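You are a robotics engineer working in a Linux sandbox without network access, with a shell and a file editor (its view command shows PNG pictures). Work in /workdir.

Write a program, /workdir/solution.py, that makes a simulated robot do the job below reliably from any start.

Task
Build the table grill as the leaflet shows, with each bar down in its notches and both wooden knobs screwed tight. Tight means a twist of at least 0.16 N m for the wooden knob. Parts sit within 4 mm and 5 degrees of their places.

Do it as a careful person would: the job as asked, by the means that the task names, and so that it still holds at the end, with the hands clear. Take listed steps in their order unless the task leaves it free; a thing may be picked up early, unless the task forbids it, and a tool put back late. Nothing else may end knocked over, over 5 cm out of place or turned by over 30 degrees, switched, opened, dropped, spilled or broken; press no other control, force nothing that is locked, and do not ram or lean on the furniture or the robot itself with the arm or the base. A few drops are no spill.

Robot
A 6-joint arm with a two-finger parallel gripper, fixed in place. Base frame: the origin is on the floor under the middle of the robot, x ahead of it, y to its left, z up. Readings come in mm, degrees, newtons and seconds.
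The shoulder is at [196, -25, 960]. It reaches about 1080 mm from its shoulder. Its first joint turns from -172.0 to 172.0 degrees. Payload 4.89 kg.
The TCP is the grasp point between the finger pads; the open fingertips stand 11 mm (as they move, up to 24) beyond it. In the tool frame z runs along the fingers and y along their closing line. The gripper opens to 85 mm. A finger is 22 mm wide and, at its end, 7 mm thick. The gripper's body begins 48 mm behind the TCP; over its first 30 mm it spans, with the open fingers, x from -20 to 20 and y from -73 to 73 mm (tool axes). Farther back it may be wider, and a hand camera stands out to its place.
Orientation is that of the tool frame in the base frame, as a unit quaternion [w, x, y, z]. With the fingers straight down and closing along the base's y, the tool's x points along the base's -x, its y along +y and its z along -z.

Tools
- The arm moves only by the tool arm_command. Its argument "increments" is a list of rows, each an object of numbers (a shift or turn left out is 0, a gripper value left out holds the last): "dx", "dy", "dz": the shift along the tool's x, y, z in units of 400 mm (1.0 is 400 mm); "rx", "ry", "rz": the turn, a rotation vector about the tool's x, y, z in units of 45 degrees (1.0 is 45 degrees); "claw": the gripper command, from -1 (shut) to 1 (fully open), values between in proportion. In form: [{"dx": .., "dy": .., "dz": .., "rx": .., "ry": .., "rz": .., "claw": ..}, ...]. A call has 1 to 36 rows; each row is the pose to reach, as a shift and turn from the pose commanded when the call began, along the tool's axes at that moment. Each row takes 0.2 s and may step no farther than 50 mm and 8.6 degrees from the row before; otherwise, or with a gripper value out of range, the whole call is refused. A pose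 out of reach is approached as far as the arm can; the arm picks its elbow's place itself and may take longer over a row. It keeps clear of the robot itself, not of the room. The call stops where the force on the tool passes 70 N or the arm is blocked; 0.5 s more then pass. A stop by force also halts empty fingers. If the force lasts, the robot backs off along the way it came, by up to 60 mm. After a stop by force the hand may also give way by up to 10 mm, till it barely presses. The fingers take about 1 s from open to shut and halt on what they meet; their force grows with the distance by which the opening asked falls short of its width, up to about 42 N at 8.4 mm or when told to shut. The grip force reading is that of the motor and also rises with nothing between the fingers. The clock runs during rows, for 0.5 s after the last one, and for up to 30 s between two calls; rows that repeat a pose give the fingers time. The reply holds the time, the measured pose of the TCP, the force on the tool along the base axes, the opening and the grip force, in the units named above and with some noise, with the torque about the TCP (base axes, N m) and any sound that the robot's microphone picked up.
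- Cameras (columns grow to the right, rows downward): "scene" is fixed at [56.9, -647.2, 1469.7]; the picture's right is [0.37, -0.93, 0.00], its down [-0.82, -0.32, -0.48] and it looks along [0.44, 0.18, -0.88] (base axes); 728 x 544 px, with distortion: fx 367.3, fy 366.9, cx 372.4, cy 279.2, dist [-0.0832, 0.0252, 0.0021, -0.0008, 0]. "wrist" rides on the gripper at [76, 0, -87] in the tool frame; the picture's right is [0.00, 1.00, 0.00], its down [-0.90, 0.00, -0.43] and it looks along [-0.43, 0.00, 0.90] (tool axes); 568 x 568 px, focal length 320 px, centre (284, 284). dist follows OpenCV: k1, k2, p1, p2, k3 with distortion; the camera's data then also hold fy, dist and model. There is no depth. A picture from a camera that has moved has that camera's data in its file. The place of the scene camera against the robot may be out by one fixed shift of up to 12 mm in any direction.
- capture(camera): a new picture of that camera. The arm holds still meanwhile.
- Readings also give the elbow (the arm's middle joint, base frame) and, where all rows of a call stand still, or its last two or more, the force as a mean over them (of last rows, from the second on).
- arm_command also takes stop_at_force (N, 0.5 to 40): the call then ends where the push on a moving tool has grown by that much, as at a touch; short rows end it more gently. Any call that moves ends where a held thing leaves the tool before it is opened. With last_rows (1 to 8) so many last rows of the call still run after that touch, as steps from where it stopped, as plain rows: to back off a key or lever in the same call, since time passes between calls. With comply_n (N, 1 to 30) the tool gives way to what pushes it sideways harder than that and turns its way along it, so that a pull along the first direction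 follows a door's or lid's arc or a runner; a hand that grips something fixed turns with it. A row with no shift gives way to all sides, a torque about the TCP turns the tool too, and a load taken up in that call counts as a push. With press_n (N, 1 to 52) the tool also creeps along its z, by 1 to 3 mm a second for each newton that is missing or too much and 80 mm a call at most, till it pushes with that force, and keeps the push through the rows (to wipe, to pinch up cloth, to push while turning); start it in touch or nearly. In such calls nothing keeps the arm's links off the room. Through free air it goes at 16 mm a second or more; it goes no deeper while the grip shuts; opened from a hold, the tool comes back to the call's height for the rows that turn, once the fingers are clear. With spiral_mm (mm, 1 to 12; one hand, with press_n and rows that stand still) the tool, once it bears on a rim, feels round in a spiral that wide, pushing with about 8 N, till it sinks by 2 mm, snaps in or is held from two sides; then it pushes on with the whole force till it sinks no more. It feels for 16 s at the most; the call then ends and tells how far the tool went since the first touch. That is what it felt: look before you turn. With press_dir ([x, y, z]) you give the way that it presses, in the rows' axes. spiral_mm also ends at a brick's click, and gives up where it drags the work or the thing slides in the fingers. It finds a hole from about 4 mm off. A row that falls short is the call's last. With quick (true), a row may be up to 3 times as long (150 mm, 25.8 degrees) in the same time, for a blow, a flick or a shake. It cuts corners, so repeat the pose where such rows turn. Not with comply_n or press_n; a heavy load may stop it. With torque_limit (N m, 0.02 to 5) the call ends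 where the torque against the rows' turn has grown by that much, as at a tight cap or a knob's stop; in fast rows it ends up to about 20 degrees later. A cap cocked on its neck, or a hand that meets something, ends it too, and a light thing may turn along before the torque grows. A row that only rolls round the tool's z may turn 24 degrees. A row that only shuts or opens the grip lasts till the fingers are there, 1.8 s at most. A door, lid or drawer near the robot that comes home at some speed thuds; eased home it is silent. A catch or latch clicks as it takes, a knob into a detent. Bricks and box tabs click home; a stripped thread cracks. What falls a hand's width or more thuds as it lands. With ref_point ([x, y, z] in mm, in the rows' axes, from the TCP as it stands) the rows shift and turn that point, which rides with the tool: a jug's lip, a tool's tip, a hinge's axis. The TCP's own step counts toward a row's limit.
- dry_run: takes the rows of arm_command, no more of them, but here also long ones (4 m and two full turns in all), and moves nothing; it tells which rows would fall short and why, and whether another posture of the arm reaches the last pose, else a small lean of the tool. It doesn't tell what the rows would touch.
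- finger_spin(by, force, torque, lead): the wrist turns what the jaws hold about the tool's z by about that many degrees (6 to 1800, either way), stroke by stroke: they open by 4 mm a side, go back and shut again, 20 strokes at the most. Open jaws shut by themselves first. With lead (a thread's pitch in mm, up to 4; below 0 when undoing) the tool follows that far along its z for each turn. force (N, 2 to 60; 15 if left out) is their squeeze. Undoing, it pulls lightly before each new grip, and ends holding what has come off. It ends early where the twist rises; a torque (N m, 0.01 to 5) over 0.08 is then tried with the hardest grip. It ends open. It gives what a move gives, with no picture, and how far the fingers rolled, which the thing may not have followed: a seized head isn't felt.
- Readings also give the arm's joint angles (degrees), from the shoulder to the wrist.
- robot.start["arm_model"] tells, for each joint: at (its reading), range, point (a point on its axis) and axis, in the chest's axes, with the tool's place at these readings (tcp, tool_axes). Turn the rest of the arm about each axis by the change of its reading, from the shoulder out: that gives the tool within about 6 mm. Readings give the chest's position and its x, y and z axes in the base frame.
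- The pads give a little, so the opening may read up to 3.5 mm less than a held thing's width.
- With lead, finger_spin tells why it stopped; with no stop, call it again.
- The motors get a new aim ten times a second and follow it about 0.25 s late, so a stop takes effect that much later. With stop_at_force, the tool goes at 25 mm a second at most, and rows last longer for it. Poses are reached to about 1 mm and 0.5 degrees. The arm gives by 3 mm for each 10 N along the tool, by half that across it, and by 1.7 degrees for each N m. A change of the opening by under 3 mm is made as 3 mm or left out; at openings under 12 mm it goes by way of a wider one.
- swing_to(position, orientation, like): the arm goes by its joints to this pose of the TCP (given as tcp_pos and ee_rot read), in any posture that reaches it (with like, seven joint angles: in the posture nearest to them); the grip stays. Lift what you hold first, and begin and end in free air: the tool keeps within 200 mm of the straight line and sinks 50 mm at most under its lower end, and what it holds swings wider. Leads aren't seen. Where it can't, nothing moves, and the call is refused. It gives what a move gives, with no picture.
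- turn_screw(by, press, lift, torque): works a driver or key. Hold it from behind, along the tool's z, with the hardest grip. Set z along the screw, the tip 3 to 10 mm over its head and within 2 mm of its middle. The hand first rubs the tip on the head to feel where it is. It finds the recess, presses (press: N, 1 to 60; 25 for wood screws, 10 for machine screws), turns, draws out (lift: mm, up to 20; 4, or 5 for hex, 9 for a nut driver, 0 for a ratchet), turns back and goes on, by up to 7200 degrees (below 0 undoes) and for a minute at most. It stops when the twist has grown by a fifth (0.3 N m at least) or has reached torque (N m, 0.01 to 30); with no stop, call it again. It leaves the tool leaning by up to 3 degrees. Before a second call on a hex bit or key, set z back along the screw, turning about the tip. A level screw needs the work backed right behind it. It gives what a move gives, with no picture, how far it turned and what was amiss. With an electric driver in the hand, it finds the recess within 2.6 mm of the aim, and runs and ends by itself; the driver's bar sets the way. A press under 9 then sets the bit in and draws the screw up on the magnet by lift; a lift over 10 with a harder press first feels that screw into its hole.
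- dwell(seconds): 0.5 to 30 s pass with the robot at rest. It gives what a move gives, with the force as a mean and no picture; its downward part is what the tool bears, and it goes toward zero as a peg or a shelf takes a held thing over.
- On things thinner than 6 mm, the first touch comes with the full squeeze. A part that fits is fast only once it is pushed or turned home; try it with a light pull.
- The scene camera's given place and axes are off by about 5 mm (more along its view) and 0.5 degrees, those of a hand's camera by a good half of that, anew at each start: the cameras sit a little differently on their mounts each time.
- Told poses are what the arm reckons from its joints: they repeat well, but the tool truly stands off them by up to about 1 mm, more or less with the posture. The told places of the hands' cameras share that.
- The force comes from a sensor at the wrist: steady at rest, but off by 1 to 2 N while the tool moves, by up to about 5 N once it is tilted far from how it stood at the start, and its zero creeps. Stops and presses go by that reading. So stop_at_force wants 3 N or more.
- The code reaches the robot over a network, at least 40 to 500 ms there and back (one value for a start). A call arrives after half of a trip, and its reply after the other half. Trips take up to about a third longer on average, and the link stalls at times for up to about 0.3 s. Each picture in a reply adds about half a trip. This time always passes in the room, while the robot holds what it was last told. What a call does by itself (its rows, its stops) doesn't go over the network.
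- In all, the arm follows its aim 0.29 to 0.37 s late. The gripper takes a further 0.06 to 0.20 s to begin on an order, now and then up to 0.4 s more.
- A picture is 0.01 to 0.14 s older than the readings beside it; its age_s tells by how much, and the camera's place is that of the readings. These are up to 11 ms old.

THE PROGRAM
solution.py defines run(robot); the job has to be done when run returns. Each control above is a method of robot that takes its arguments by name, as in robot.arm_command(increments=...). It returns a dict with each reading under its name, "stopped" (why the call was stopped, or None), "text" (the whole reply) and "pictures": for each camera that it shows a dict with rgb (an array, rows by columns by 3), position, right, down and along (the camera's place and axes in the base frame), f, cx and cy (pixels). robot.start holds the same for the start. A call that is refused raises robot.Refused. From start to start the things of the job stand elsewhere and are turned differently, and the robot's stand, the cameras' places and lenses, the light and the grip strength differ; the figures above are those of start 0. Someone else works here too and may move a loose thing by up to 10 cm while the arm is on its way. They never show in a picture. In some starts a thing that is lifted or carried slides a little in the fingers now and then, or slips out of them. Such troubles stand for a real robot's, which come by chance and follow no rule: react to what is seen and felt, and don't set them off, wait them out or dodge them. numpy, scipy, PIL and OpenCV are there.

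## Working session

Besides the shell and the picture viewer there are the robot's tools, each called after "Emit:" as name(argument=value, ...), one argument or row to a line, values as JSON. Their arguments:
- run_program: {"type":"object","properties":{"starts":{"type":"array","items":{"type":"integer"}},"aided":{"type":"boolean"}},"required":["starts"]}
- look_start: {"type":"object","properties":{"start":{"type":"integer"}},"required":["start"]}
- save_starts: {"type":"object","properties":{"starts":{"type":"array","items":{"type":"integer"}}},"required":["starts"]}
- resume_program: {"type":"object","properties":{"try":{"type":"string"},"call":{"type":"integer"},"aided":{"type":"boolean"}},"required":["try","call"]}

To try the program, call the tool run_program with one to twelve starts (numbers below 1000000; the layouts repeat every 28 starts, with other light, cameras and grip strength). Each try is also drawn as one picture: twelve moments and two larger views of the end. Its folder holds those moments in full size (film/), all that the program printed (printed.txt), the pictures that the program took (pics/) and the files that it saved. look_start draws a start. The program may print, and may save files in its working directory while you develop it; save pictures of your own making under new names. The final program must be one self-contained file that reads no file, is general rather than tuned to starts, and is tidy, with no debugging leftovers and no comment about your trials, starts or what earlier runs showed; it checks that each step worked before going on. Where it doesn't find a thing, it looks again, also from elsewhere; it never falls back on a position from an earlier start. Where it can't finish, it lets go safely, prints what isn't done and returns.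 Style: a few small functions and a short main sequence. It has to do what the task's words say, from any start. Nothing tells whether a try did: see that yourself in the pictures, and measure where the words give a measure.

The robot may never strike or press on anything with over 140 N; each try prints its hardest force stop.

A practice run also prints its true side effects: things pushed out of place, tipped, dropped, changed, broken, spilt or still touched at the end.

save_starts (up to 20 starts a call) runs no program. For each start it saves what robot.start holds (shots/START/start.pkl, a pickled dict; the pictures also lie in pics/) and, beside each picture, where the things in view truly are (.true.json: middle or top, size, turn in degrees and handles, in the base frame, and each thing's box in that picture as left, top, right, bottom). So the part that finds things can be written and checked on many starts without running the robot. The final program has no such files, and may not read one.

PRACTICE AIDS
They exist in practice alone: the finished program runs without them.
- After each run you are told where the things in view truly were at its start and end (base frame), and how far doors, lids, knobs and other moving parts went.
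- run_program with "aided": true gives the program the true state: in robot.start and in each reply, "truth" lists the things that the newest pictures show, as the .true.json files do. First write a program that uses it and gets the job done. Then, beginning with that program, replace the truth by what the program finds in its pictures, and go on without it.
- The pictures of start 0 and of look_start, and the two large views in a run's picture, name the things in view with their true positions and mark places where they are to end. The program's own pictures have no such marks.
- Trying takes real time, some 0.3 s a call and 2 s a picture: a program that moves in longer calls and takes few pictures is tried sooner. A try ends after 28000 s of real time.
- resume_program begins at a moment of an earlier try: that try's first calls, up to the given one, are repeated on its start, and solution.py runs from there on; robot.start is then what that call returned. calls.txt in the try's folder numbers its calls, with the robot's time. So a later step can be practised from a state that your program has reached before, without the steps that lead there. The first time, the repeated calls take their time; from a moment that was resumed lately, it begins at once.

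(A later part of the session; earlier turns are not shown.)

```bash
cd /workdir; cat src/a_geom.py src/b_models.py src/c_arm.py
```

```text
"""Builds the table grill: knobs, ash pan, coal grate, drip cup, gutter, combs and bars.

Poses are 4x4 matrices in the base frame (mm). Parts are found by matching their models to the
wrist camera's pictures, and every step is checked the same way before the next one begins.
"""
from copy import copy
from functools import lru_cache
from itertools import islice, product

import cv2
import numpy as np
from numpy.linalg import inv, norm
from scipy.spatial import ConvexHull
from scipy.spatial.distance import cdist
from scipy.spatial.transform import Rotation


# ---------------------------------------------------------------- poses

def frame(xyz=(0, 0, 0), yaw=0, pitch=0, roll=0):
    T = np.eye(4)
    T[:3, :3] = Rotation.from_euler("ZYX", [yaw, pitch, roll], degrees=True).as_matrix()
    T[:3, 3] = xyz
    return T


def screw(v):
    """The pose of a shift (mm) and a rotation vector (degrees), given as six numbers."""
    T = np.eye(4)
    T[:3, :3] = Rotation.from_rotvec(v[3:], degrees=True).as_matrix()
    T[:3, 3] = v[:3]
    return T


def unscrew(T):
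    return np.r_[T[:3, 3], Rotation.from_matrix(T[:3, :3]).as_rotvec(degrees=True)]


def apply(T, points):
    return np.asarray(points, float) @ T[:3, :3].T + T[:3, 3]


def raised(T, height):
    return frame((0, 0, height)) @ T


def tool(xyz, yaw=0, tilt=0):
    """A hand pointing down, leaning about its closing line (below 0: the camera side is up)."""
    return frame(xyz, yaw, 180 - tilt)


def line(A, B, mm=45, degrees=8):
    """Evenly spaced poses from A (left out) to B."""
    v = unscrew(inv(A) @ B)
    n = int(max(norm(v[:3]) / mm, norm(v[3:]) / degrees)) + 1
    return [A @ screw(v * i / n) for i in range(1, n + 1)]


# ---------------------------------------------------------------- models

RANDOM = np.random.default_rng(0)


def block(xs, ys, zs):
    return np.array(list(product(xs, ys, zs)), float)


def plate(outline, ys):
    return np.array([(x, y, z) for x, z in outline for y in ys], float)


def rod(x, y, profile, sides=24):
    angles = np.arange(sides) * 2 * np.pi / sides
    return np.array([(x + r * np.cos(a), y + r * np.sin(a), z) for r, z in profile for a in angles])


def pot(y, inner, outer, foot, top):
    return [rod(0, y, [(outer, foot), (outer, top)]), rod(0, y, [(inner, top - 1), (inner, top + 0.3)])]


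def mirrored(axis, *solids):
    return [*solids, *(solid * np.where(np.arange(3) == axis, -1, 1) for solid in solids)]


def across(solid):
    return solid[:, [1, 0, 2]]


def tray(length, width, wall, foot, top, flare=0):
    def side(out, half):
        return np.array([(out - d - t, s * (half - d), z) for d, z in ((flare, foot), (0, top))
                         for t in (0, wall) for s in (-1, 1)])
    floor = block((flare - length, length - flare), (flare - width, width - flare), (foot, foot + wall))
    return [floor, *mirrored(0, side(length, width)), *mirrored(1, across(side(width, length)))]


class Shape:
    """A union of convex solids, with points along its edges, their directions and their two face normals."""

    def __init__(self, solids, spacing=3):
        self.solids = solids
        hulls = [ConvexHull(solid) for solid in solids]
        self.planes = [np.unique(hull.equations.round(5), axis=0) for hull in hulls]
        rows = []
        for hull in hulls:
            for i, j in ((i, j) for i, beside in enumerate(hull.neighbors) for j in beside if j > i):
                normals = hull.equations[[i, j], :3]
                if normals[0] @ normals[1] < 0.9999:
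                    a, b = hull.points[np.intersect1d(hull.simplices[i], hull.simplices[j])]
                    n = int(max(norm(b - a) / spacing, norm(b - a) > 1.4))
                    rows += [[a + (b - a) * (k + 0.5) / n, (b - a) / norm(b - a), *normals] for k in range(n)]
        rows = np.array(rows)
        for one, other in ((2, 3), (3, 2)):
            inward = rows[:, one] * (rows[:, one] * rows[:, other]).sum(1)[:, None] - rows[:, other]
            rows = rows[self.distance(rows[:, 0] + 0.2 * (rows[:, one] + inward / norm(inward, axis=1)[:, None])) > 0]
        self.points, self.along, self.normals = rows[:, 0], rows[:, 1], rows[:, 2:]
        self.rarity = ((self.along @ self.along.T) ** 8).mean(1) ** -0.5
        self.middle = (self.points.min(0) + self.points.max(0)) / 2
        faces = np.vstack([hull.points[hull.simplices] for hull in hulls])
        areas = norm(np.cross(faces[:, 1] - faces[:, 0], faces[:, 2] - faces[:, 0]), axis=1) / 2
        faces = np.repeat(faces, (areas / 150).astype(int), axis=0)
        self.skin = np.r_[self.points, (RANDOM.dirichlet([1, 1, 1], len(faces))[..., None] * faces).sum(1)]

    def distance(self, points):
        """How far at least each point lies outside the shape."""
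        return np.min([(points @ p[:, :3].T + p[:, 3]).max(1) for p in self.planes], 0)

    def hides(self, points, eye, margin=-0.15):
        hidden = np.zeros(len(points), bool)
        for p in self.planes:
            a, b = points @ p[:, :3].T + p[:, 3] - margin, p[:, :3] @ eye + p[:, 3] - margin
            cut = a / (a - b + 1e-9)
            hidden |= np.where(a > 0, np.where(b < 0, cut, 9), 0).max(1) < np.where((b > 0) & (a <= 0), cut, 1).min(1)
        return hidden

    def outline(self, eye):
        """The indices of the points on contours and creases that show from eye."""
        facing = np.einsum("ij,ikj->ik", eye - self.points, self.normals) > 0
        sharp = (self.normals[:, 0] * self.normals[:, 1]).sum(1) < 0.75
        shown = np.flatnonzero((facing[:, 0] != facing[:, 1]) | (facing[:, 0] & sharp))
        return shown[~self.hides(self.points[shown], eye)]


def firebox_solids():
    def wall(outline):
        return across(plate(outline, (115, 118)))
    end = [wall([(-70, 29), (-53, 29), (-53, 82), (-54.5, 86), (-70, 86)]),
           wall([(70, 29), (53, 29), (53, 82), (54.5, 86), (70, 86)]),
           wall([(-47, 29), (47, 29), (47, 82), (45.5, 86), (-45.5, 86), (-47, 82)]),
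           block((115, 118), (-54, -46), (29, 69)), block((115, 118), (46, 54), (29, 74.4)),
           block((102, 117), (-67, 67), (45, 53)),
           block((117, 172), (-14, 14), (63, 66)), rod(157.8, 0, [(4, 65), (4, 82)], 16),
           block((100, 117), (-111, -69), (65, 68)), block((114.4, 117), (-111, -82), (65, 78)),
           block((100, 117), (-112.3, -109.4), (65, 78)), block((100, 117), (-84, -81.5), (65, 78)),
           *mirrored(1, rod(100, 54, [(6.5, 0), (6.5, 30)], 12))]
    return [block((-118, 118), (-70, 70), (29, 32)), *mirrored(1, block((-118, 118), (67, 70), (29, 86))),
            *mirrored(0, *end), *pot(-97.2, 18.8, 21.8, 25, 37)]


def grate_solids():
    bars = [block((-113, 113), (y - 2.75, y + 2.75), (0, 3.8)) for y in np.arange(-4, 5) * 15.53]
    rails = [block(xs, (-64.9, 64.9), (0, 3.8)) for xs in ((-113, -106), (-4, 4), (106, 113))]
    return [*bars, *rails, block((-7.2, 7.2), (-19.5, 19.5), (1, 21.5))]


def comb_solids(ys):
    keel = plate([(-110, 0), (110, 0), (115, 10), (115, 12), (-115, 12), (-115, 10)], ys)
    end = plate([(107.7, 10), (126, 10), (126, 37), (114, 51), (109.5, 51), (107.7, 47)], ys)
    flanks = plate([(-19, 11), (19, 11), (19, 36), (6.3, 47), (-6.3, 47), (-19, 36)], ys)
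    top = plate([(-6.3, 47), (6.3, 47), (4.8, 51), (-4.8, 51)], ys)
    return [keel, *mirrored(0, end, flanks[flanks[:, 0] < 9] + (114, 0, 0)),
            *(solid + (x, 0, 0) for solid in (flanks, top) for x in range(-76, 77, 38))]


def bar_solids():
    return mirrored(0, plate([(0, 6), (12.2, 16.6), (10.2, 17.4), (0, 8.8)], (-95, 95)),
                    block((10.2, 12.2), (-95, 95), (16.6, 23)))


def fingertip(width):
    return np.interp(width, [0, 20, 40, 60, 85], [23.8, 24.1, 22.4, 18.7, 10.7])


@lru_cache(None)
def hand(width):
    """The hand at this opening: fingers, palm, wrist and, last, the camera."""
    tip, gap, knuckle = fingertip(width), width / 2, 66 + width / 12
    pad = plate([(gap, tip), (gap + 7, tip), (gap + 8, tip - 38), (gap, tip - 38)], (-11, 11))
    back = plate([(gap + 7, tip - 6), (gap + 13.5, tip - 6), (gap + 14.7, tip - 31), (gap + 7, tip - 31)], (-7.5, 7.5))
    joint = block((gap + 7, gap + 21), (-14, 14), (tip - 31, tip - 42))
    link = plate([(gap, tip - 38), (gap + 30, tip - 42), (knuckle, -66), (knuckle, -95), (6, -85), (6, -70)], (-18, 18))
    palm = plate([(-8, -48), (8, -48), (20, -55), (20, -80), (-20, -80), (-20, -55)], (-30, 30))
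    return Shape([*mirrored(1, across(pad), across(back), across(joint), across(link)),
                  palm, rod(0, 0, [(38, -66), (44, -200)], 12),
                  block((-62, -30), (-15, 15), (-90, -125)), block((62, 105), (-18, 18), (-78, -125))], 6)


SHAPES = {
    "firebox": Shape(firebox_solids()),
    "knob": Shape([rod(0, 0, [(11, 0), (11, 18)]), rod(0, 0, [(11.2, 17.3), (16, 23.2), (16, 39.5), (12, 45)]),
                   rod(0, 0, [(4.6, -0.3), (4.6, 1)], 12)], 2),
    "ash pan": Shape([*tray(100, 64.5, 1.5, 0, 12, 2), block((-6, 6), (-23, 23), (1, 19))]),
    "coal grate": Shape(grate_solids(), 4),
    "drip cup": Shape(pot(0, 15.3, 18, 0, 31)),
    "gutter": Shape([*tray(113.5, 11, 2, 0, 19), rod(0, 0, [(4, -0.3), (4, 2.3)], 16)]),
    "comb": Shape(comb_solids((-2, 2))),
    "bar": Shape(bar_solids()),
    "leaflet": Shape([plate([(0, 0), (134, 265), (137, 265), (3, 0)], (-210, 210))], 6),
    "rack": Shape([*mirrored(1, *comb_solids((60, 68))), *mirrored(0, block((89, 101), (-61, 61), (0, 12)))]),
    "stand": Shape([block((-75, 75), (-33, 33), (0, 6)),
                    *mirrored(1, *(block((-75, 75), ys, (5, 17)) for ys in ((9, 16.3), (21.7, 29))))]),
}


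def rolled(name, T, angle, yaw=0):
    """A part's pose T, turned about the middle of the part: about its upright axis, then about its long one."""
    middle = frame(SHAPES[name].middle)
    return T @ middle @ (frame(yaw=yaw, pitch=angle) if name == "bar" else frame(yaw=yaw, roll=angle)) @ inv(middle)


def laid(name, angle):
    """The pose of a part that lies on the plane z = 0, rolled by that angle."""
    T = rolled(name, frame(-SHAPES[name].middle), angle)
    return raised(T, -apply(T, np.vstack(SHAPES[name].solids))[:, 2].min())


def heading(name, T):
    """The compass direction of a part's long axis."""
    x, y, _ = T[:3, int(name == "bar")]
    return np.degrees(np.arctan2(y, x))

# ---------------------------------------------------------------- arm

SHOULDER = np.array([60, 0, 960])
UPPER_ARM, FOREARM, SIDE, WRIST, TOOL = 425, 392, 134, 100, 242
FOREARM_ROOM, WRIST_ROOM = 78, 55
FLIP = frame(pitch=180)


def bearing(T):
    return np.degrees(np.arctan2(T[1, 3], T[0, 3] - SHOULDER[0]))


def radius(T):
    return norm((T[:3, 3] - SHOULDER)[:2])


def outward(T, distance):
    """T, shifted away from the robot."""
    return frame(apply(frame(yaw=bearing(T)), (distance, 0, 0))) @ T


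def links(q):
    """The frames of the forearm's start and end, of the wrist and of the TCP at joint angles q."""
    elbow = frame(SHOULDER, q[0], q[1]) @ frame((0, 0, UPPER_ARM), pitch=q[2])
    end = elbow @ frame((0, 0, FOREARM), pitch=-q[3])
    wrist = end @ frame((WRIST, SIDE, 0), roll=90 - q[4])
    return elbow, end, wrist, wrist @ frame((0, 0, -TOOL), -q[5]) @ FLIP


def joints(T, slack=0):
    """The joint angles that reach T with the elbow up, or None if they pass their safe ranges by over slack."""
    x, y, z = T[:3, 3] - TOOL * T[:3, 2] - SHOULDER
    out = np.sqrt(max(x * x + y * y - SIDE ** 2, 1))
    turn = np.degrees(np.arctan2(y, x) - np.arctan2(SIDE, out))
    pitch, roll, spin = Rotation.from_matrix((frame(yaw=-turn) @ T @ FLIP)[:3, :3]).as_euler("YXZ", degrees=True)
    out, z = out - WRIST * np.cos(np.radians(pitch)), z + WRIST * np.sin(np.radians(pitch))
    bend = np.arccos(np.clip((out ** 2 + z ** 2 - UPPER_ARM ** 2 - FOREARM ** 2) / (2 * UPPER_ARM * FOREARM), -1, 1))
    lift = np.arctan2(out, z) - np.arctan2(FOREARM * np.sin(bend), UPPER_ARM + FOREARM * np.cos(bend))
    lift, bend = np.degrees([lift, bend])
    if min(bend - 13, 145 - bend, pitch + 90, 45 - pitch, 66 - roll, 62.5 + roll, 170 - abs(spin)) > -slack:
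        return np.array([turn, lift, bend, lift + bend - pitch, 90 - roll, -spin])


def drawn_in(T):
    """T, moved towards the robot until the arm is no longer stretched."""
    while joints(T, 180)[2] < 13 and radius(T) > 400:
        T = outward(T, -5)
    return T


def swing(A, B):
    """Poses from A to B by way of the joints, which keeps them inside their ranges."""
    start, goal = joints(A, 180), joints(B, 180)
    n = 1
    while True:
        poses = [links(q)[-1] for q in np.linspace(start, goal, n + 1)]
        if all(len(line(P, Q)) == 1 for P, Q in zip(poses, poses[1:])):
            return poses[1:]
        n += 1 + n // 8


class Arm:
    """Keeps track of the commanded pose, from which the robot counts each call's rows.
    Its poses are shifted to agree with the camera's told place, from which all parts are measured."""

    def __init__(self, robot):
        self.robot, self.width, self.offset = robot, 85, np.eye(4)
        self.note(robot.start, 1)

    def note(self, reply, trust):
        w, x, y, z = reply["ee_rot"]
        told = screw([*reply["tcp_pos"], *Rotation.from_quat([x, y, z, w]).as_rotvec(degrees=True)])
        self.reply, self.pose = reply, self.offset @ told
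        self.aim = self.pose if trust == 1 else self.aim @ screw(trust * unscrew(inv(self.aim) @ self.pose))

    def agree(self, T):
        """Takes the hand to stand at the place of T."""
        shift = frame((T - self.pose)[:3, 3])
        self.offset, self.pose, self.aim = shift @ self.offset, shift @ self.pose, shift @ self.aim

    def follow(self, poses, width=None, **limits):
        """Moves through the poses; False if the move was cut short."""
        self.width = self.width if width is None else width
        poses = [*poses, poses[-1]]
        while poses:
            steps = [unscrew(inv(self.aim) @ T) for T in poses[:36]]
            steps = steps[:next((i for i, step in enumerate(steps) if norm(step[3:]) > 170), 36)]
            rows = [dict(zip(("dx", "dy", "dz", "rx", "ry", "rz"), (step / np.repeat([400, 45], 3)).tolist()),
                         claw=self.width / 42.5 - 1) for step in steps]
            reply = self.robot.arm_command(increments=rows, **limits)
            self.aim, poses = poses[len(rows) - 1], poses[len(rows):]
            if reply["stopped"] or "out of reach" in reply["text"]:
                self.note(reply, 1)
                return False
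            self.note(reply, 0 if limits or poses else 0.4)
        return True

    def move(self, T, width=None):
        return self.follow(line(self.aim, T), width)

    def feel(self, *poses, force=5):
        """Moves slowly through the poses, the last stretch more slowly still, or until the hand meets something."""
        poses = [self.aim, *poses]
        steps = [4] * (len(poses) - 2) + [1.5]
        way = [T for A, B, mm in zip(poses, poses[1:], steps) for T in line(A, B, mm, 1)]
        return self.follow(way, stop_at_force=force)

    def press(self, poses, force, **search):
        """Moves through the poses while it pushes down with that force."""
        self.follow(poses, press_n=force, press_dir=(-self.aim[2, :3]).tolist(), **search)
        self.note(self.reply, 1)

    def grip(self, width):
        self.follow([self.aim], width)
        return self.reply["opening"]
```

```bash
cd /workdir; cat src/g_hands.py src/z_main.py
```

```text
# ---------------------------------------------------------------- handling

TWIST = 0.25
PRESSING = [(90, 0), (-90, 0), (0, 0), (0, 15), (0, 25), (0, 33), *product((0, 25, -25), (42,)), (155, -52), (-155, -52)]


def in_pads(T):
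    """The share of a small move of the hand that lies in the plane of its pads."""
    return screw(unscrew(T) * (1, 0, 1, 0, 1, 0))


def hover(bench, g, T):
    """Brings the open hand to just above T, and returns the view from there."""
    bench.travel(over(backed(T, LIFT), bench.level), g.opening)
    bench.arm.move(backed(T, LIFT))
    return bench.look()


def seize(bench, thing, g, T):
    """Comes down to the hand pose T by feel and shuts the jaws."""
    arm, P = bench.arm, aside(g, T, bench.obstacles(thing), bench.level)
    arrived = arm.feel(backed(T, LIFT - 5), backed(T, 16), backed(P, 12), backed(P, 5), P)
    if not arrived and arm.pose[2, 3] > T[2, 3] + 2.5:
        raise Mishap(f"the hand met something above the {thing.name}")
    if not max(g.width - 4.5, g.width / 2) < arm.grip(0) < g.width + 2.5:
        raise Mishap(f"the jaws missed the {thing.name}")


def grab(bench, thing, g, T):
    """Shuts the jaws on a loose part, with the hand pose T put right by a last look."""
    views, leeway = [hover(bench, g, T)], (4, 4, 0.5, 0, 0, 8 if thing.name == "knob" else 2)
    thing.source, thing.missed = thing.pose, [*thing.missed, g.spot]
    if bench.fit(thing, views, leeway)[1] < 0.35:
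        raise Mishap(f"the {thing.name} has moved")
    pose = bench.fit(thing, views + thing.views, leeway)[0]
    T = pose @ inv(thing.pose) @ T
    seize(bench, thing, g, T)
    bench.held, thing.grasp, thing.source, thing.missed = thing, g, pose, []
    thing.grip = in_pads(inv(bench.arm.pose) @ T) @ inv(g.pose)


def way_out(bench, thing):
    """The shifts, up and then level, that free a part from under other things."""
    points = bench.obstacles(thing)
    gaps = thing.shape.distance(apply(inv(thing.source), points))
    points = points[(gaps > 2) & (gaps < 120)]
    for length, height, yaw in product((0, 12, 25, 40, 60), (2, 19), range(0, 360, 30)):
        shifts = [frame((0, 0, height)), frame(yaw=yaw) @ frame((length, 0, height), -yaw)]
        way = [shift @ thing.source for shift in line(*shifts, 4)]
        end = way[-1]
        covered = thing.shape.hides(apply(inv(end), points), apply(inv(end), (*end[:2, 3], -1e5)), 0.5).any()
        if not covered and all((thing.shape.distance(apply(inv(T), points)) > 0).all() for T in way):
            return shifts if length else []
    return []


def take(bench, thing, g, T):
    arm = bench.arm
    grab(bench, thing, g, T)
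    if shifts := way_out(bench, thing):
        arm.feel(*(shift @ arm.aim for shift in shifts), force=10)
    bench.rise()
    if not bench.holding():
        raise Mishap(f"the {thing.name} didn't come up")


def take_hold(bench, thing, g, T):
    """Shuts the jaws on the firebox or on a part of it, with the hand pose T put right by a last look."""
    before = bench.box.pose
    if not see_firebox(bench, [hover(bench, g, T)]):
        raise Mishap("the firebox has moved")
    seize(bench, thing, g, bench.box.pose @ inv(before) @ T)


def see_grip(bench, view):
    """Notes if the held part has slid in the jaws. It slides downward, as down has been for it since it was lifted."""
    thing, held = bench.held, view.tcp @ bench.held.grip
    lean = np.degrees(np.arctan2(-view.tcp[2, 0], -view.tcp[2, 2]))
    axes = view.tcp @ frame((0, 0, fingertip(thing.grasp.width) - 8), pitch=lean)
    sideways = 8 * norm(np.cross(held[2, :3], thing.source[2, :3]))
    _, kept = fit(thing.shape, held, [view], [0.5] * 6, axes)
    T, slid = fit(thing.shape, raised(held, -3), [view], (sideways, 0.3, 7, 0.3, 6, 0.3), axes)
    if slid > kept + 0.06:
        thing.grip = inv(view.tcp) @ axes @ in_pads(inv(axes) @ T @ inv(held) @ axes) @ inv(axes) @ held


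def let_go(bench, width):
    arm, thing = bench.arm, bench.held
    arm.follow([aside(thing.grasp, arm.aim, bench.obstacles(), bench.level) if thing else arm.aim], width)
    bench.held = None
    arm.follow(line(arm.aim, backed(arm.aim, LIFT), 10))


def lower(bench, seat):
    """Lowers the held part by feel. Tells whether it is in its seat, as the hand's height or else a picture shows."""
    arm, thing = bench.arm, bench.held
    T = bench.box.pose @ seat @ inv(thing.grip)
    if thing.name == "bar":
        arm.feel(raised(T, LIFT - 4), raised(T, 6), T, force=4)
        return arm.pose[2, 3] < T[2, 3] + 5
    arm.feel(raised(T, lift_of(seat) - 4), raised(T, 14), raised(T, -9), force=4)
    for search in ({}, {"spiral_mm": 4}):
        if arm.pose[2, 3] > min(T[2, 3], (bench.box.pose @ seat @ thing.grasp.pose)[2, 3] + 1) + 3 and bench.holding():
            arm.press([arm.aim] * 10, 7, **search)
    if not 3 < arm.pose[2, 3] - T[2, 3] < 12:
        return arm.pose[2, 3] < T[2, 3] + 3
    view, hiding = bench.look(), bench.hiding(thing)
    there, kept = (fit(thing.shape, P, [view], [1] * 6, others=hiding)[1]
                   for P in (bench.box.pose @ seat, view.tcp @ thing.grip))
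    return there > kept + 0.02


def put(bench, seat):
    """Brings the held part into its seat by sight and feel, and lets go once it is all the way down."""
    arm, thing = bench.arm, bench.held
    for _ in range(3):
        T = raised(bench.box.pose @ seat @ inv(thing.grip), lift_of(seat))
        bench.travel(over(T, bench.level))
        if not arm.move(T) or not bench.holding():
            break
        view = bench.look()
        see_grip(bench, view)
        if see_firebox(bench, [view]) and lower(bench, seat) and bench.holding():
            return let_go(bench, thing.grasp.opening)
        bench.rise()
    if not bench.holding():
        thing.source = bench.box.pose @ seat
    raise Mishap(f"the {thing.name} didn't go into its seat")


def set_down(bench, place):
    """Lowers the held part at that place till it stands on something, and lets go."""
    arm, thing = bench.arm, bench.held
    T = place @ inv(thing.grip)
    bench.travel(over(T, bench.level))
    arm.move(raised(T, LIFT))
    arm.feel(raised(T, 10), raised(T, -6))
    let_go(bench, thing.grasp.opening)
    thing.pose = thing.source = place


def free_hand(bench):
    """Empties and lifts the hand. A part that it still holds goes back to where it was taken from."""
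    thing = bench.held
    if thing and not bench.holding():
        thing.pose = bench.arm.pose @ thing.grip
        thing.pose[2, 3], bench.held = thing.source[2, 3], None
        if norm((thing.pose - thing.source)[:2, 3]) < 30:
            thing.pose = thing.source
    elif thing:
        bench.rise()
        set_down(bench, thing.source)
    elif bench.arm.width == 0:
        let_go(bench, bench.arm.reply["opening"] + 7)
    bench.rise()


def astray(bench, thing, T):
    """How far the thing at T would reach beyond the ground on which parts were seen, and so perhaps off the table."""
    rim = ConvexHull(bench.ground).equations
    return (apply(T, thing.shape.points[::15])[:, :2] @ rim[:, :2].T + rim[:, 2]).max()


def free_places(bench, thing, angle):
    """Poses on the known ground, well in reach, where the thing, rolled by the angle, would lie clear of all else."""
    taken, rest, found = bench.obstacles(thing)[::3, :2], raised(laid(thing.name, angle), bench.level), []
    for step, out, yaw in product(range(-45, 46, 3), range(560, 861, 30), range(0, 360, 45)):
        T = frame((*SHOULDER[:2], 0), bearing(bench.box.pose) + step) @ frame((out, 0, 0), yaw) @ rest
        points, beyond = apply(T, thing.shape.points[::15])[:, :2], astray(bench, thing, T)
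        if beyond < 0.3 * np.ptp(points, axis=0).min() and (room := cdist(points, taken).min()) > 15:
            found.append((norm(T[:2, 3] - thing.pose[:2, 3]) / 10 - min(room, 70) + 2 * max(beyond, 0), T))
    return [T for _, T in sorted(found, key=lambda place: place[0])[:40]]


def free_notches(bench, bar):
    """Poses in the rack's free notches, nearest first: in the row or drawn out of it."""
    rack = bench.loose("rack")[0]
    taken = bench.obstacles(bar, rack)
    notches = sorted(product(NOTCHES, (0, 28, -28)),
                     key=lambda at: norm(apply(rack.pose, (*at, 30)) - bar.pose[:3, 3]) + abs(at[1]))
    poses = [rack.pose @ frame((x, y, 30)) for x, y in notches]
    return [T for T in poses if bar.shape.distance(apply(inv(T), taken)).min() > 5]


def places(bench, thing):
    """Poses, best first, at which a part may be laid down for a new grasp."""
    name = thing.name
    if name == "comb":
        flat = frame((0, 0, 55), roll=-90)
        racks = bench.loose("rack") if len(bench.loose("bar")) == COUNTS["bar"] else []
        return [rack.pose @ frame(yaw=yaw) @ frame((0, 64 + 12 * (yaw % 180 > 0), 0)) @ flat
                for rack in racks for yaw in range(0, 360, 90)]
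    on_table = [T for angle in ROLLS.get(name, (0,)) for T in free_places(bench, thing, angle)]
    if name == "bar":
        notches = free_notches(bench, thing)
        return [*notches, *on_table, *(raised(rolled(name, T, 180), 10) for T in notches)]
    return on_table


def detour(bench, thing, goals):
    """A way to lay the part where a grasp for its seat can take it or, if it lies upside down, to turn it part way.
    If need be, a long part is let go of before it is rolled all the way, and any other is taken askew."""
    name, obstacles, level = thing.name, bench.obstacles(thing), bench.level
    long, options = name in LONG, places(bench, thing) if goals else []
    for give in (0, 10, 20, 30, 38):
        starts = fresh_picks(bench, thing, obstacles, 0 if long else give)
        for place in options:
            poses = [raised(rolled(name, place, angle), give / 5) for angle in {give, -give}] if long else [place]
            way = best_way(starts, ways(name, poses, obstacles, level, starts))
            if way and (thing.pose[2, 2] < -0.8 or picks(name, place, obstacles, level, goals)):
                return way


def fresh_picks(bench, thing, obstacles, skew=0):
    """The ways to take the thing and nothing else, with those made dearer that have failed on it."""
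    found = picks(thing.name, thing.pose, obstacles, bench.level, skew=skew)
    return {g: (cost + 70 * thing.missed.count(g.spot), T)
            for g, (cost, T) in found.items() if not between_pads(g, T, obstacles)}


def hop(bench, bar, starts, goals):
    """Nips a bar and moves it to the next notch or out of its row, where the fingers have room. False if it can't."""
    arm, obstacles, level = bench.arm, bench.obstacles(bar), bench.level
    for place in free_notches(bench, bar):
        shift = frame(place[:3, 3] - bar.pose[:3, 3])
        if norm(shift[:2, 3]) >= 55 or abs(shift[2, 3]) >= 3 or bar.pose[2, 2] <= 0.99:
            continue
        nips = {g: way for g, way in starts.items()
                if approach_cost(g, shift @ way[1], LIFT, obstacles, level) < np.inf}
        if nips and picks("bar", place, obstacles, level, goals):
            grab(bench, bar, *best_way(nips, nips)[:2])
            shift = frame((*(place - bar.source)[:2, 3], 0))
            height = 19 if abs(shift[:3, 3] @ place[:3, 0]) > 5 else 9
            up = raised(arm.aim, height)
            kept = arm.follow([*line(arm.aim, up, 10), up, *line(up, shift @ up, 10), shift @ up,
                               *line(shift @ up, raised(shift @ up, 2 - height), 10)])
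            let_go(bench, bar.grasp.opening)
            bar.pose, bar.source = place, None if kept else place
            return True
    return False


def free_slides(bench, thing):
    """Level shifts that keep a part on the table, run it into nothing and leave its middle in the open.
    Short ones come first, and those that bring it well in reach."""
    def sunk(T):
        return sum((shape.distance(apply(inv(P) @ T, thing.shape.skin[::2])) < -1).sum() for shape, P in others)

    others, shifts = [(shape, P) for shape, P in bench.others(thing) if norm((P - thing.pose)[:2, 3]) < 450], []
    allowed, rim = sunk(thing.pose) + 2, max(astray(bench, thing, thing.pose), 25)
    taken = bench.obstacles(thing)[:, :2]
    for yaw in range(0, 360, 15):
        for length in range(10, 200, 10):
            shift = frame(apply(frame(yaw=heading(thing.name, thing.pose) + yaw), (length, 0, 0)))
            if sunk(T := shift @ thing.pose) > allowed or astray(bench, thing, T) > rim:
                break
            if length in range(40, 200, 30) and norm(taken - apply(T, thing.shape.middle)[:2], axis=1).min() > 22:
                shifts.append((length + 2 * max(radius(T), 960), shift))
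    return [shift for _, shift in sorted(shifts, key=lambda entry: entry[0])]


def presses(bench, thing):
    """The ways to press on a flat part with the shut fingers, and their costs. Those tried before are dearer."""
    shape, level = thing.shape, bench.level
    ground = frame((*apply(thing.pose, shape.middle)[:2], level), heading(thing.name, thing.pose))
    spots = np.maximum(np.ptp(shape.points, axis=0) / 2 - 14, 0) * block((-1, -0.5, 0, 0.5, 1), (-1, 0, 1), (0,))
    ahead, standing = bearing(thing.pose) - heading(thing.name, thing.pose), apply(thing.pose, shape.points)
    obstacles = np.r_[bench.obstacles(thing), standing[standing[:, 2] > level + 14]]
    options = [Grasp((x, y, 4 + dip(tilt)), 0, 0, ahead + yaw, tilt, base=ground)
               for x, y, _ in np.unique(spots, axis=0) for yaw, tilt in PRESSING]
    costs = {g: approach_cost(g, g.pose, LIFT, obstacles, level) for g in options}
    return {g: cost + 70 * thing.missed.count(g.spot) for g, cost in costs.items() if cost < np.inf}


def best_slide(bench, thing):
    """A press and a shift that bring a flat part to where it can be grasped, or None.
    A press on the line of the shift, and well ahead, turns the part least."""
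    obstacles, costs, middle = bench.obstacles(thing), presses(bench, thing), apply(thing.pose, thing.shape.middle)
    for shift in free_slides(bench, thing)[:30]:
        along = inv(frame(middle, np.degrees(np.arctan2(shift[1, 3], shift[0, 3]))))
        tips = {g: apply(along @ g.pose, (0, 0, fingertip(0))) for g in costs}
        ranked = sorted(costs, key=lambda g: costs[g] + 5 * abs(tips[g][1]) - tips[g][0] / 2)
        clear = (g for g in ranked
                 if all(clearance(T, 0, obstacles, bench.level) > 1 for T in line(g.pose, shift @ g.pose, 15)))
        if picks(thing.name, shift @ thing.pose, obstacles, bench.level) and (g := next(clear, None)):
            return g, shift


def haul(bench, thing, g, shift):
    """Slides a flat part over the table, with the shut fingers pressing on it."""
    arm = bench.arm
    hover(bench, g, g.pose)
    arm.feel(raised(g.pose, 25), raised(g.pose, -8))
    arm.press(line(arm.aim, shift @ arm.aim, 6), 12)
    thing.pose = thing.source = frame((*(arm.pose - g.pose)[:2, 3], 0)) @ thing.pose
    thing.missed.append(g.spot)
    arm.move(raised(arm.aim, 25))


def bring(bench, name, seat):
    """Takes the next part of this name to its seat, or, if no one firm grasp does for that, part of the way."""
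    stuck = []
    for thing in sighted(bench, name):
        obstacles = bench.obstacles(thing)
        starts = fresh_picks(bench, thing, obstacles)
        goals = ways_to_seat(name, bench.box.pose, seat, obstacles, bench.level)
        direct, way = best_way(starts, goals), None
        if not direct or (name == "bar" and direct[0].cost >= SHALLOW):
            firm = [g for g in goals if g.cost < SHALLOW or name != "bar"]
            if name == "bar" and hop(bench, thing, starts, firm):
                return
            way = detour(bench, thing, firm)
        if way or direct:
            g, start, goal = way or direct
            take(bench, thing, g, start)
            if way:
                return set_down(bench, goal @ inv(g.pose))
            put(bench, inv(bench.box.pose) @ goal @ inv(g.pose))
            thing.seat, thing.views = seat, [bench.look()]
            return
        if name in (*FLAT, "comb") and thing.pose[2, 3] < bench.level + 25:
            stuck.append(thing)
    for thing in stuck:
        if slide := best_slide(bench, thing):
            return haul(bench, thing, *slide)
    raise Mishap(f"no {name} could be found and grasped")


def tighten(bench, knob):
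    """Screws down a knob that stands on its stud, and proves the twist."""
    arm = bench.arm
    standing = bench.box.pose @ raised(knob.seat, 8)
    holds = ways("knob", [standing], bench.obstacles(knob), bench.level, GRASPS["knob"][:2])
    if not holds:
        raise Mishap("the knob is out of reach")
    g, T, _ = best_way(holds, holds)
    take_hold(bench, knob, g, T)
    for _ in range(5):
        arm.note(bench.robot.finger_spin(by=1080, force=20, lead=1.25, torque=TWIST), 1)
        if "torque asked for" in arm.reply["text"]:
            break
    arm.grip(0)
    free = arm.follow([arm.aim @ frame(yaw=k) for k in range(2, 40, 2)], torque_limit=TWIST)
    let_go(bench, g.opening)
    if free:
        knob.seat = None
        raise Mishap("the knob turns without getting tight")
    knob.views = [bench.look()]


def in_reach(box):
    """Whether the hand can work upright at both studs, and nearly so at the combs and the gutter."""
    spots = [((-158, 0, 160), 0), ((158, 0, 160), 0), ((0, -97, 150), 5), ((0, 50, 170), 5)]
    return all(joints(tool(apply(box, spot), bearing(box), lean)) is not None for spot, lean in spots)


def nearer_place(bench):
    """The closest pose for the firebox that has all seats in reach and leaves room round the loose things, or None."""
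    box, best, result = bench.box, np.inf, None
    others = np.vstack([apply(thing.pose, thing.shape.points[::2])[:, :2] for thing in bench.things
                        if thing is not box and thing.seat is None and thing.name != "stand"])
    for yaw, way in product(range(-24, 25, 4), range(-45, 46, 15)):
        shifts = (frame(apply(frame(yaw=bearing(box.pose) + way), (-length, 0, 0))) for length in range(0, 200, 3))
        T = next((T for shift in shifts if in_reach(outward(T := shift @ box.pose @ frame(yaw=yaw), 6))), None)
        if T is not None:
            gaps = [cdist(apply(P, box.shape.points[::4])[:, :2], others).min() for P in line(box.pose, T, 20)]
            cost = norm(T[:3, 3] - box.pose[:3, 3]) + abs(yaw) / 2 - min(gaps[-1], 35)
            if min(gaps) > 8 and cost < best:
                best, result = cost, T
    return result


def draw_firebox(bench, goal):
    """Slides the firebox by its wall. The wall gives in the jaws, so the hand turns a little farther."""
    box, arm, g = bench.box, bench.arm, GRASPS["firebox"][0]
    options = [box.pose @ frame(yaw=yaw) @ g.pose @ frame(yaw=flip) for yaw in (0, 180) for flip in (0, 180)]
    T = min(options, key=lambda T: radius(T) + approach_cost(g, T, LIFT, bench.obstacles(), bench.level))
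    take_hold(bench, box, g, T)
    grip, give = inv(arm.aim) @ box.pose, np.clip(unscrew(inv(box.pose) @ goal)[5], -3, 3)
    arm.follow(line(arm.aim, goal @ inv(grip) @ frame(yaw=-give), 4, 1.5), stop_at_force=25)
    box.pose = frame((*(arm.aim @ grip)[:2, 3], bench.level), unscrew(arm.aim @ grip)[5])
    let_go(bench, g.opening)
    bench.rise()
    box.pose, _ = bench.fit(box, [bench.look_at(box.pose)], (15, 15, 0, 0, 0, 8))


def inspect(bench, thing):
    """Checks that the part and its like are seated, from more sides if in doubt. One that isn't counts as loose."""
    bench.rise()
    views = [*thing.views, bench.look_at(bench.box.pose)]
    see_firebox(bench, views)
    for part in [part for part in bench.things if part.name == thing.name and part.seat is not None]:
        for doubt in (0.035, 0.05):
            (_, there), (T, best) = (bench.fit(part, views, [leeway] * 6) for leeway in (0.7, 5))
            part.checked = there > 0.35 and (best < there + doubt or np.abs(unscrew(inv(part.pose) @ T)).max() < 2.5)
            if part.checked or len(views) > 2:
                break
            views += [bench.look_at(bench.box.pose, turn) for turn in (-80, 80)]
        if not part.checked and part.name != "knob":
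            seen = best > PROOF.get(part.name, 0.55) + 0.03
            part.seat, part.pose, part.source = (None, T, None) if seen else (None, part.pose, T)
    if not thing.checked:
        raise Mishap(f"the {thing.name} isn't in its seat")


def build_in(bench, name, seat):
    free_hand(bench)
    if bench.box.source is not None:
        see_firebox(bench, [bench.look_at(bench.box.pose)])
    for _ in range(3):
        if name == "knob" and not in_reach(outward(bench.box.pose, 1)) and (goal := nearer_place(bench)) is not None:
            draw_firebox(bench, goal)
    if not bench.seated(seat):
        bring(bench, name, seat)
    if thing := bench.seated(seat):
        if name == "knob":
            bench.rise()
            tighten(bench, thing)
        inspect(bench, thing)


# ---------------------------------------------------------------- the job

def get_bearings(bench):
    find_firebox(bench)
    for side in (1, -1):
        if missing(bench):
            survey(bench, side)


def attempt(action, bench, *details):
    try:
        action(bench, *details)
        return True
    except (Mishap, bench.robot.Refused, IndexError, ValueError) as trouble:
        print("Setback:", trouble)
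        return False


def undone(bench):
    return [i for i, (_, seat) in enumerate(STEPS) if not (bench.seated(seat) and bench.seated(seat).checked)]


def run(robot):
    bench, tries = Bench(robot), [0] * len(STEPS)
    if attempt(get_bearings, bench) or attempt(get_bearings, bench):
        while (steps := undone(bench)) and tries[steps[0]] < 14:
            tries[steps[0]] += 1 if attempt(build_in, bench, *STEPS[steps[0]]) else 2
    attempt(free_hand, bench) or attempt(free_hand, bench)
    left = [STEPS[i][0] for i in undone(bench)]
    print("Not built in: " + ", ".join(left) if left else "The grill is built.")
```

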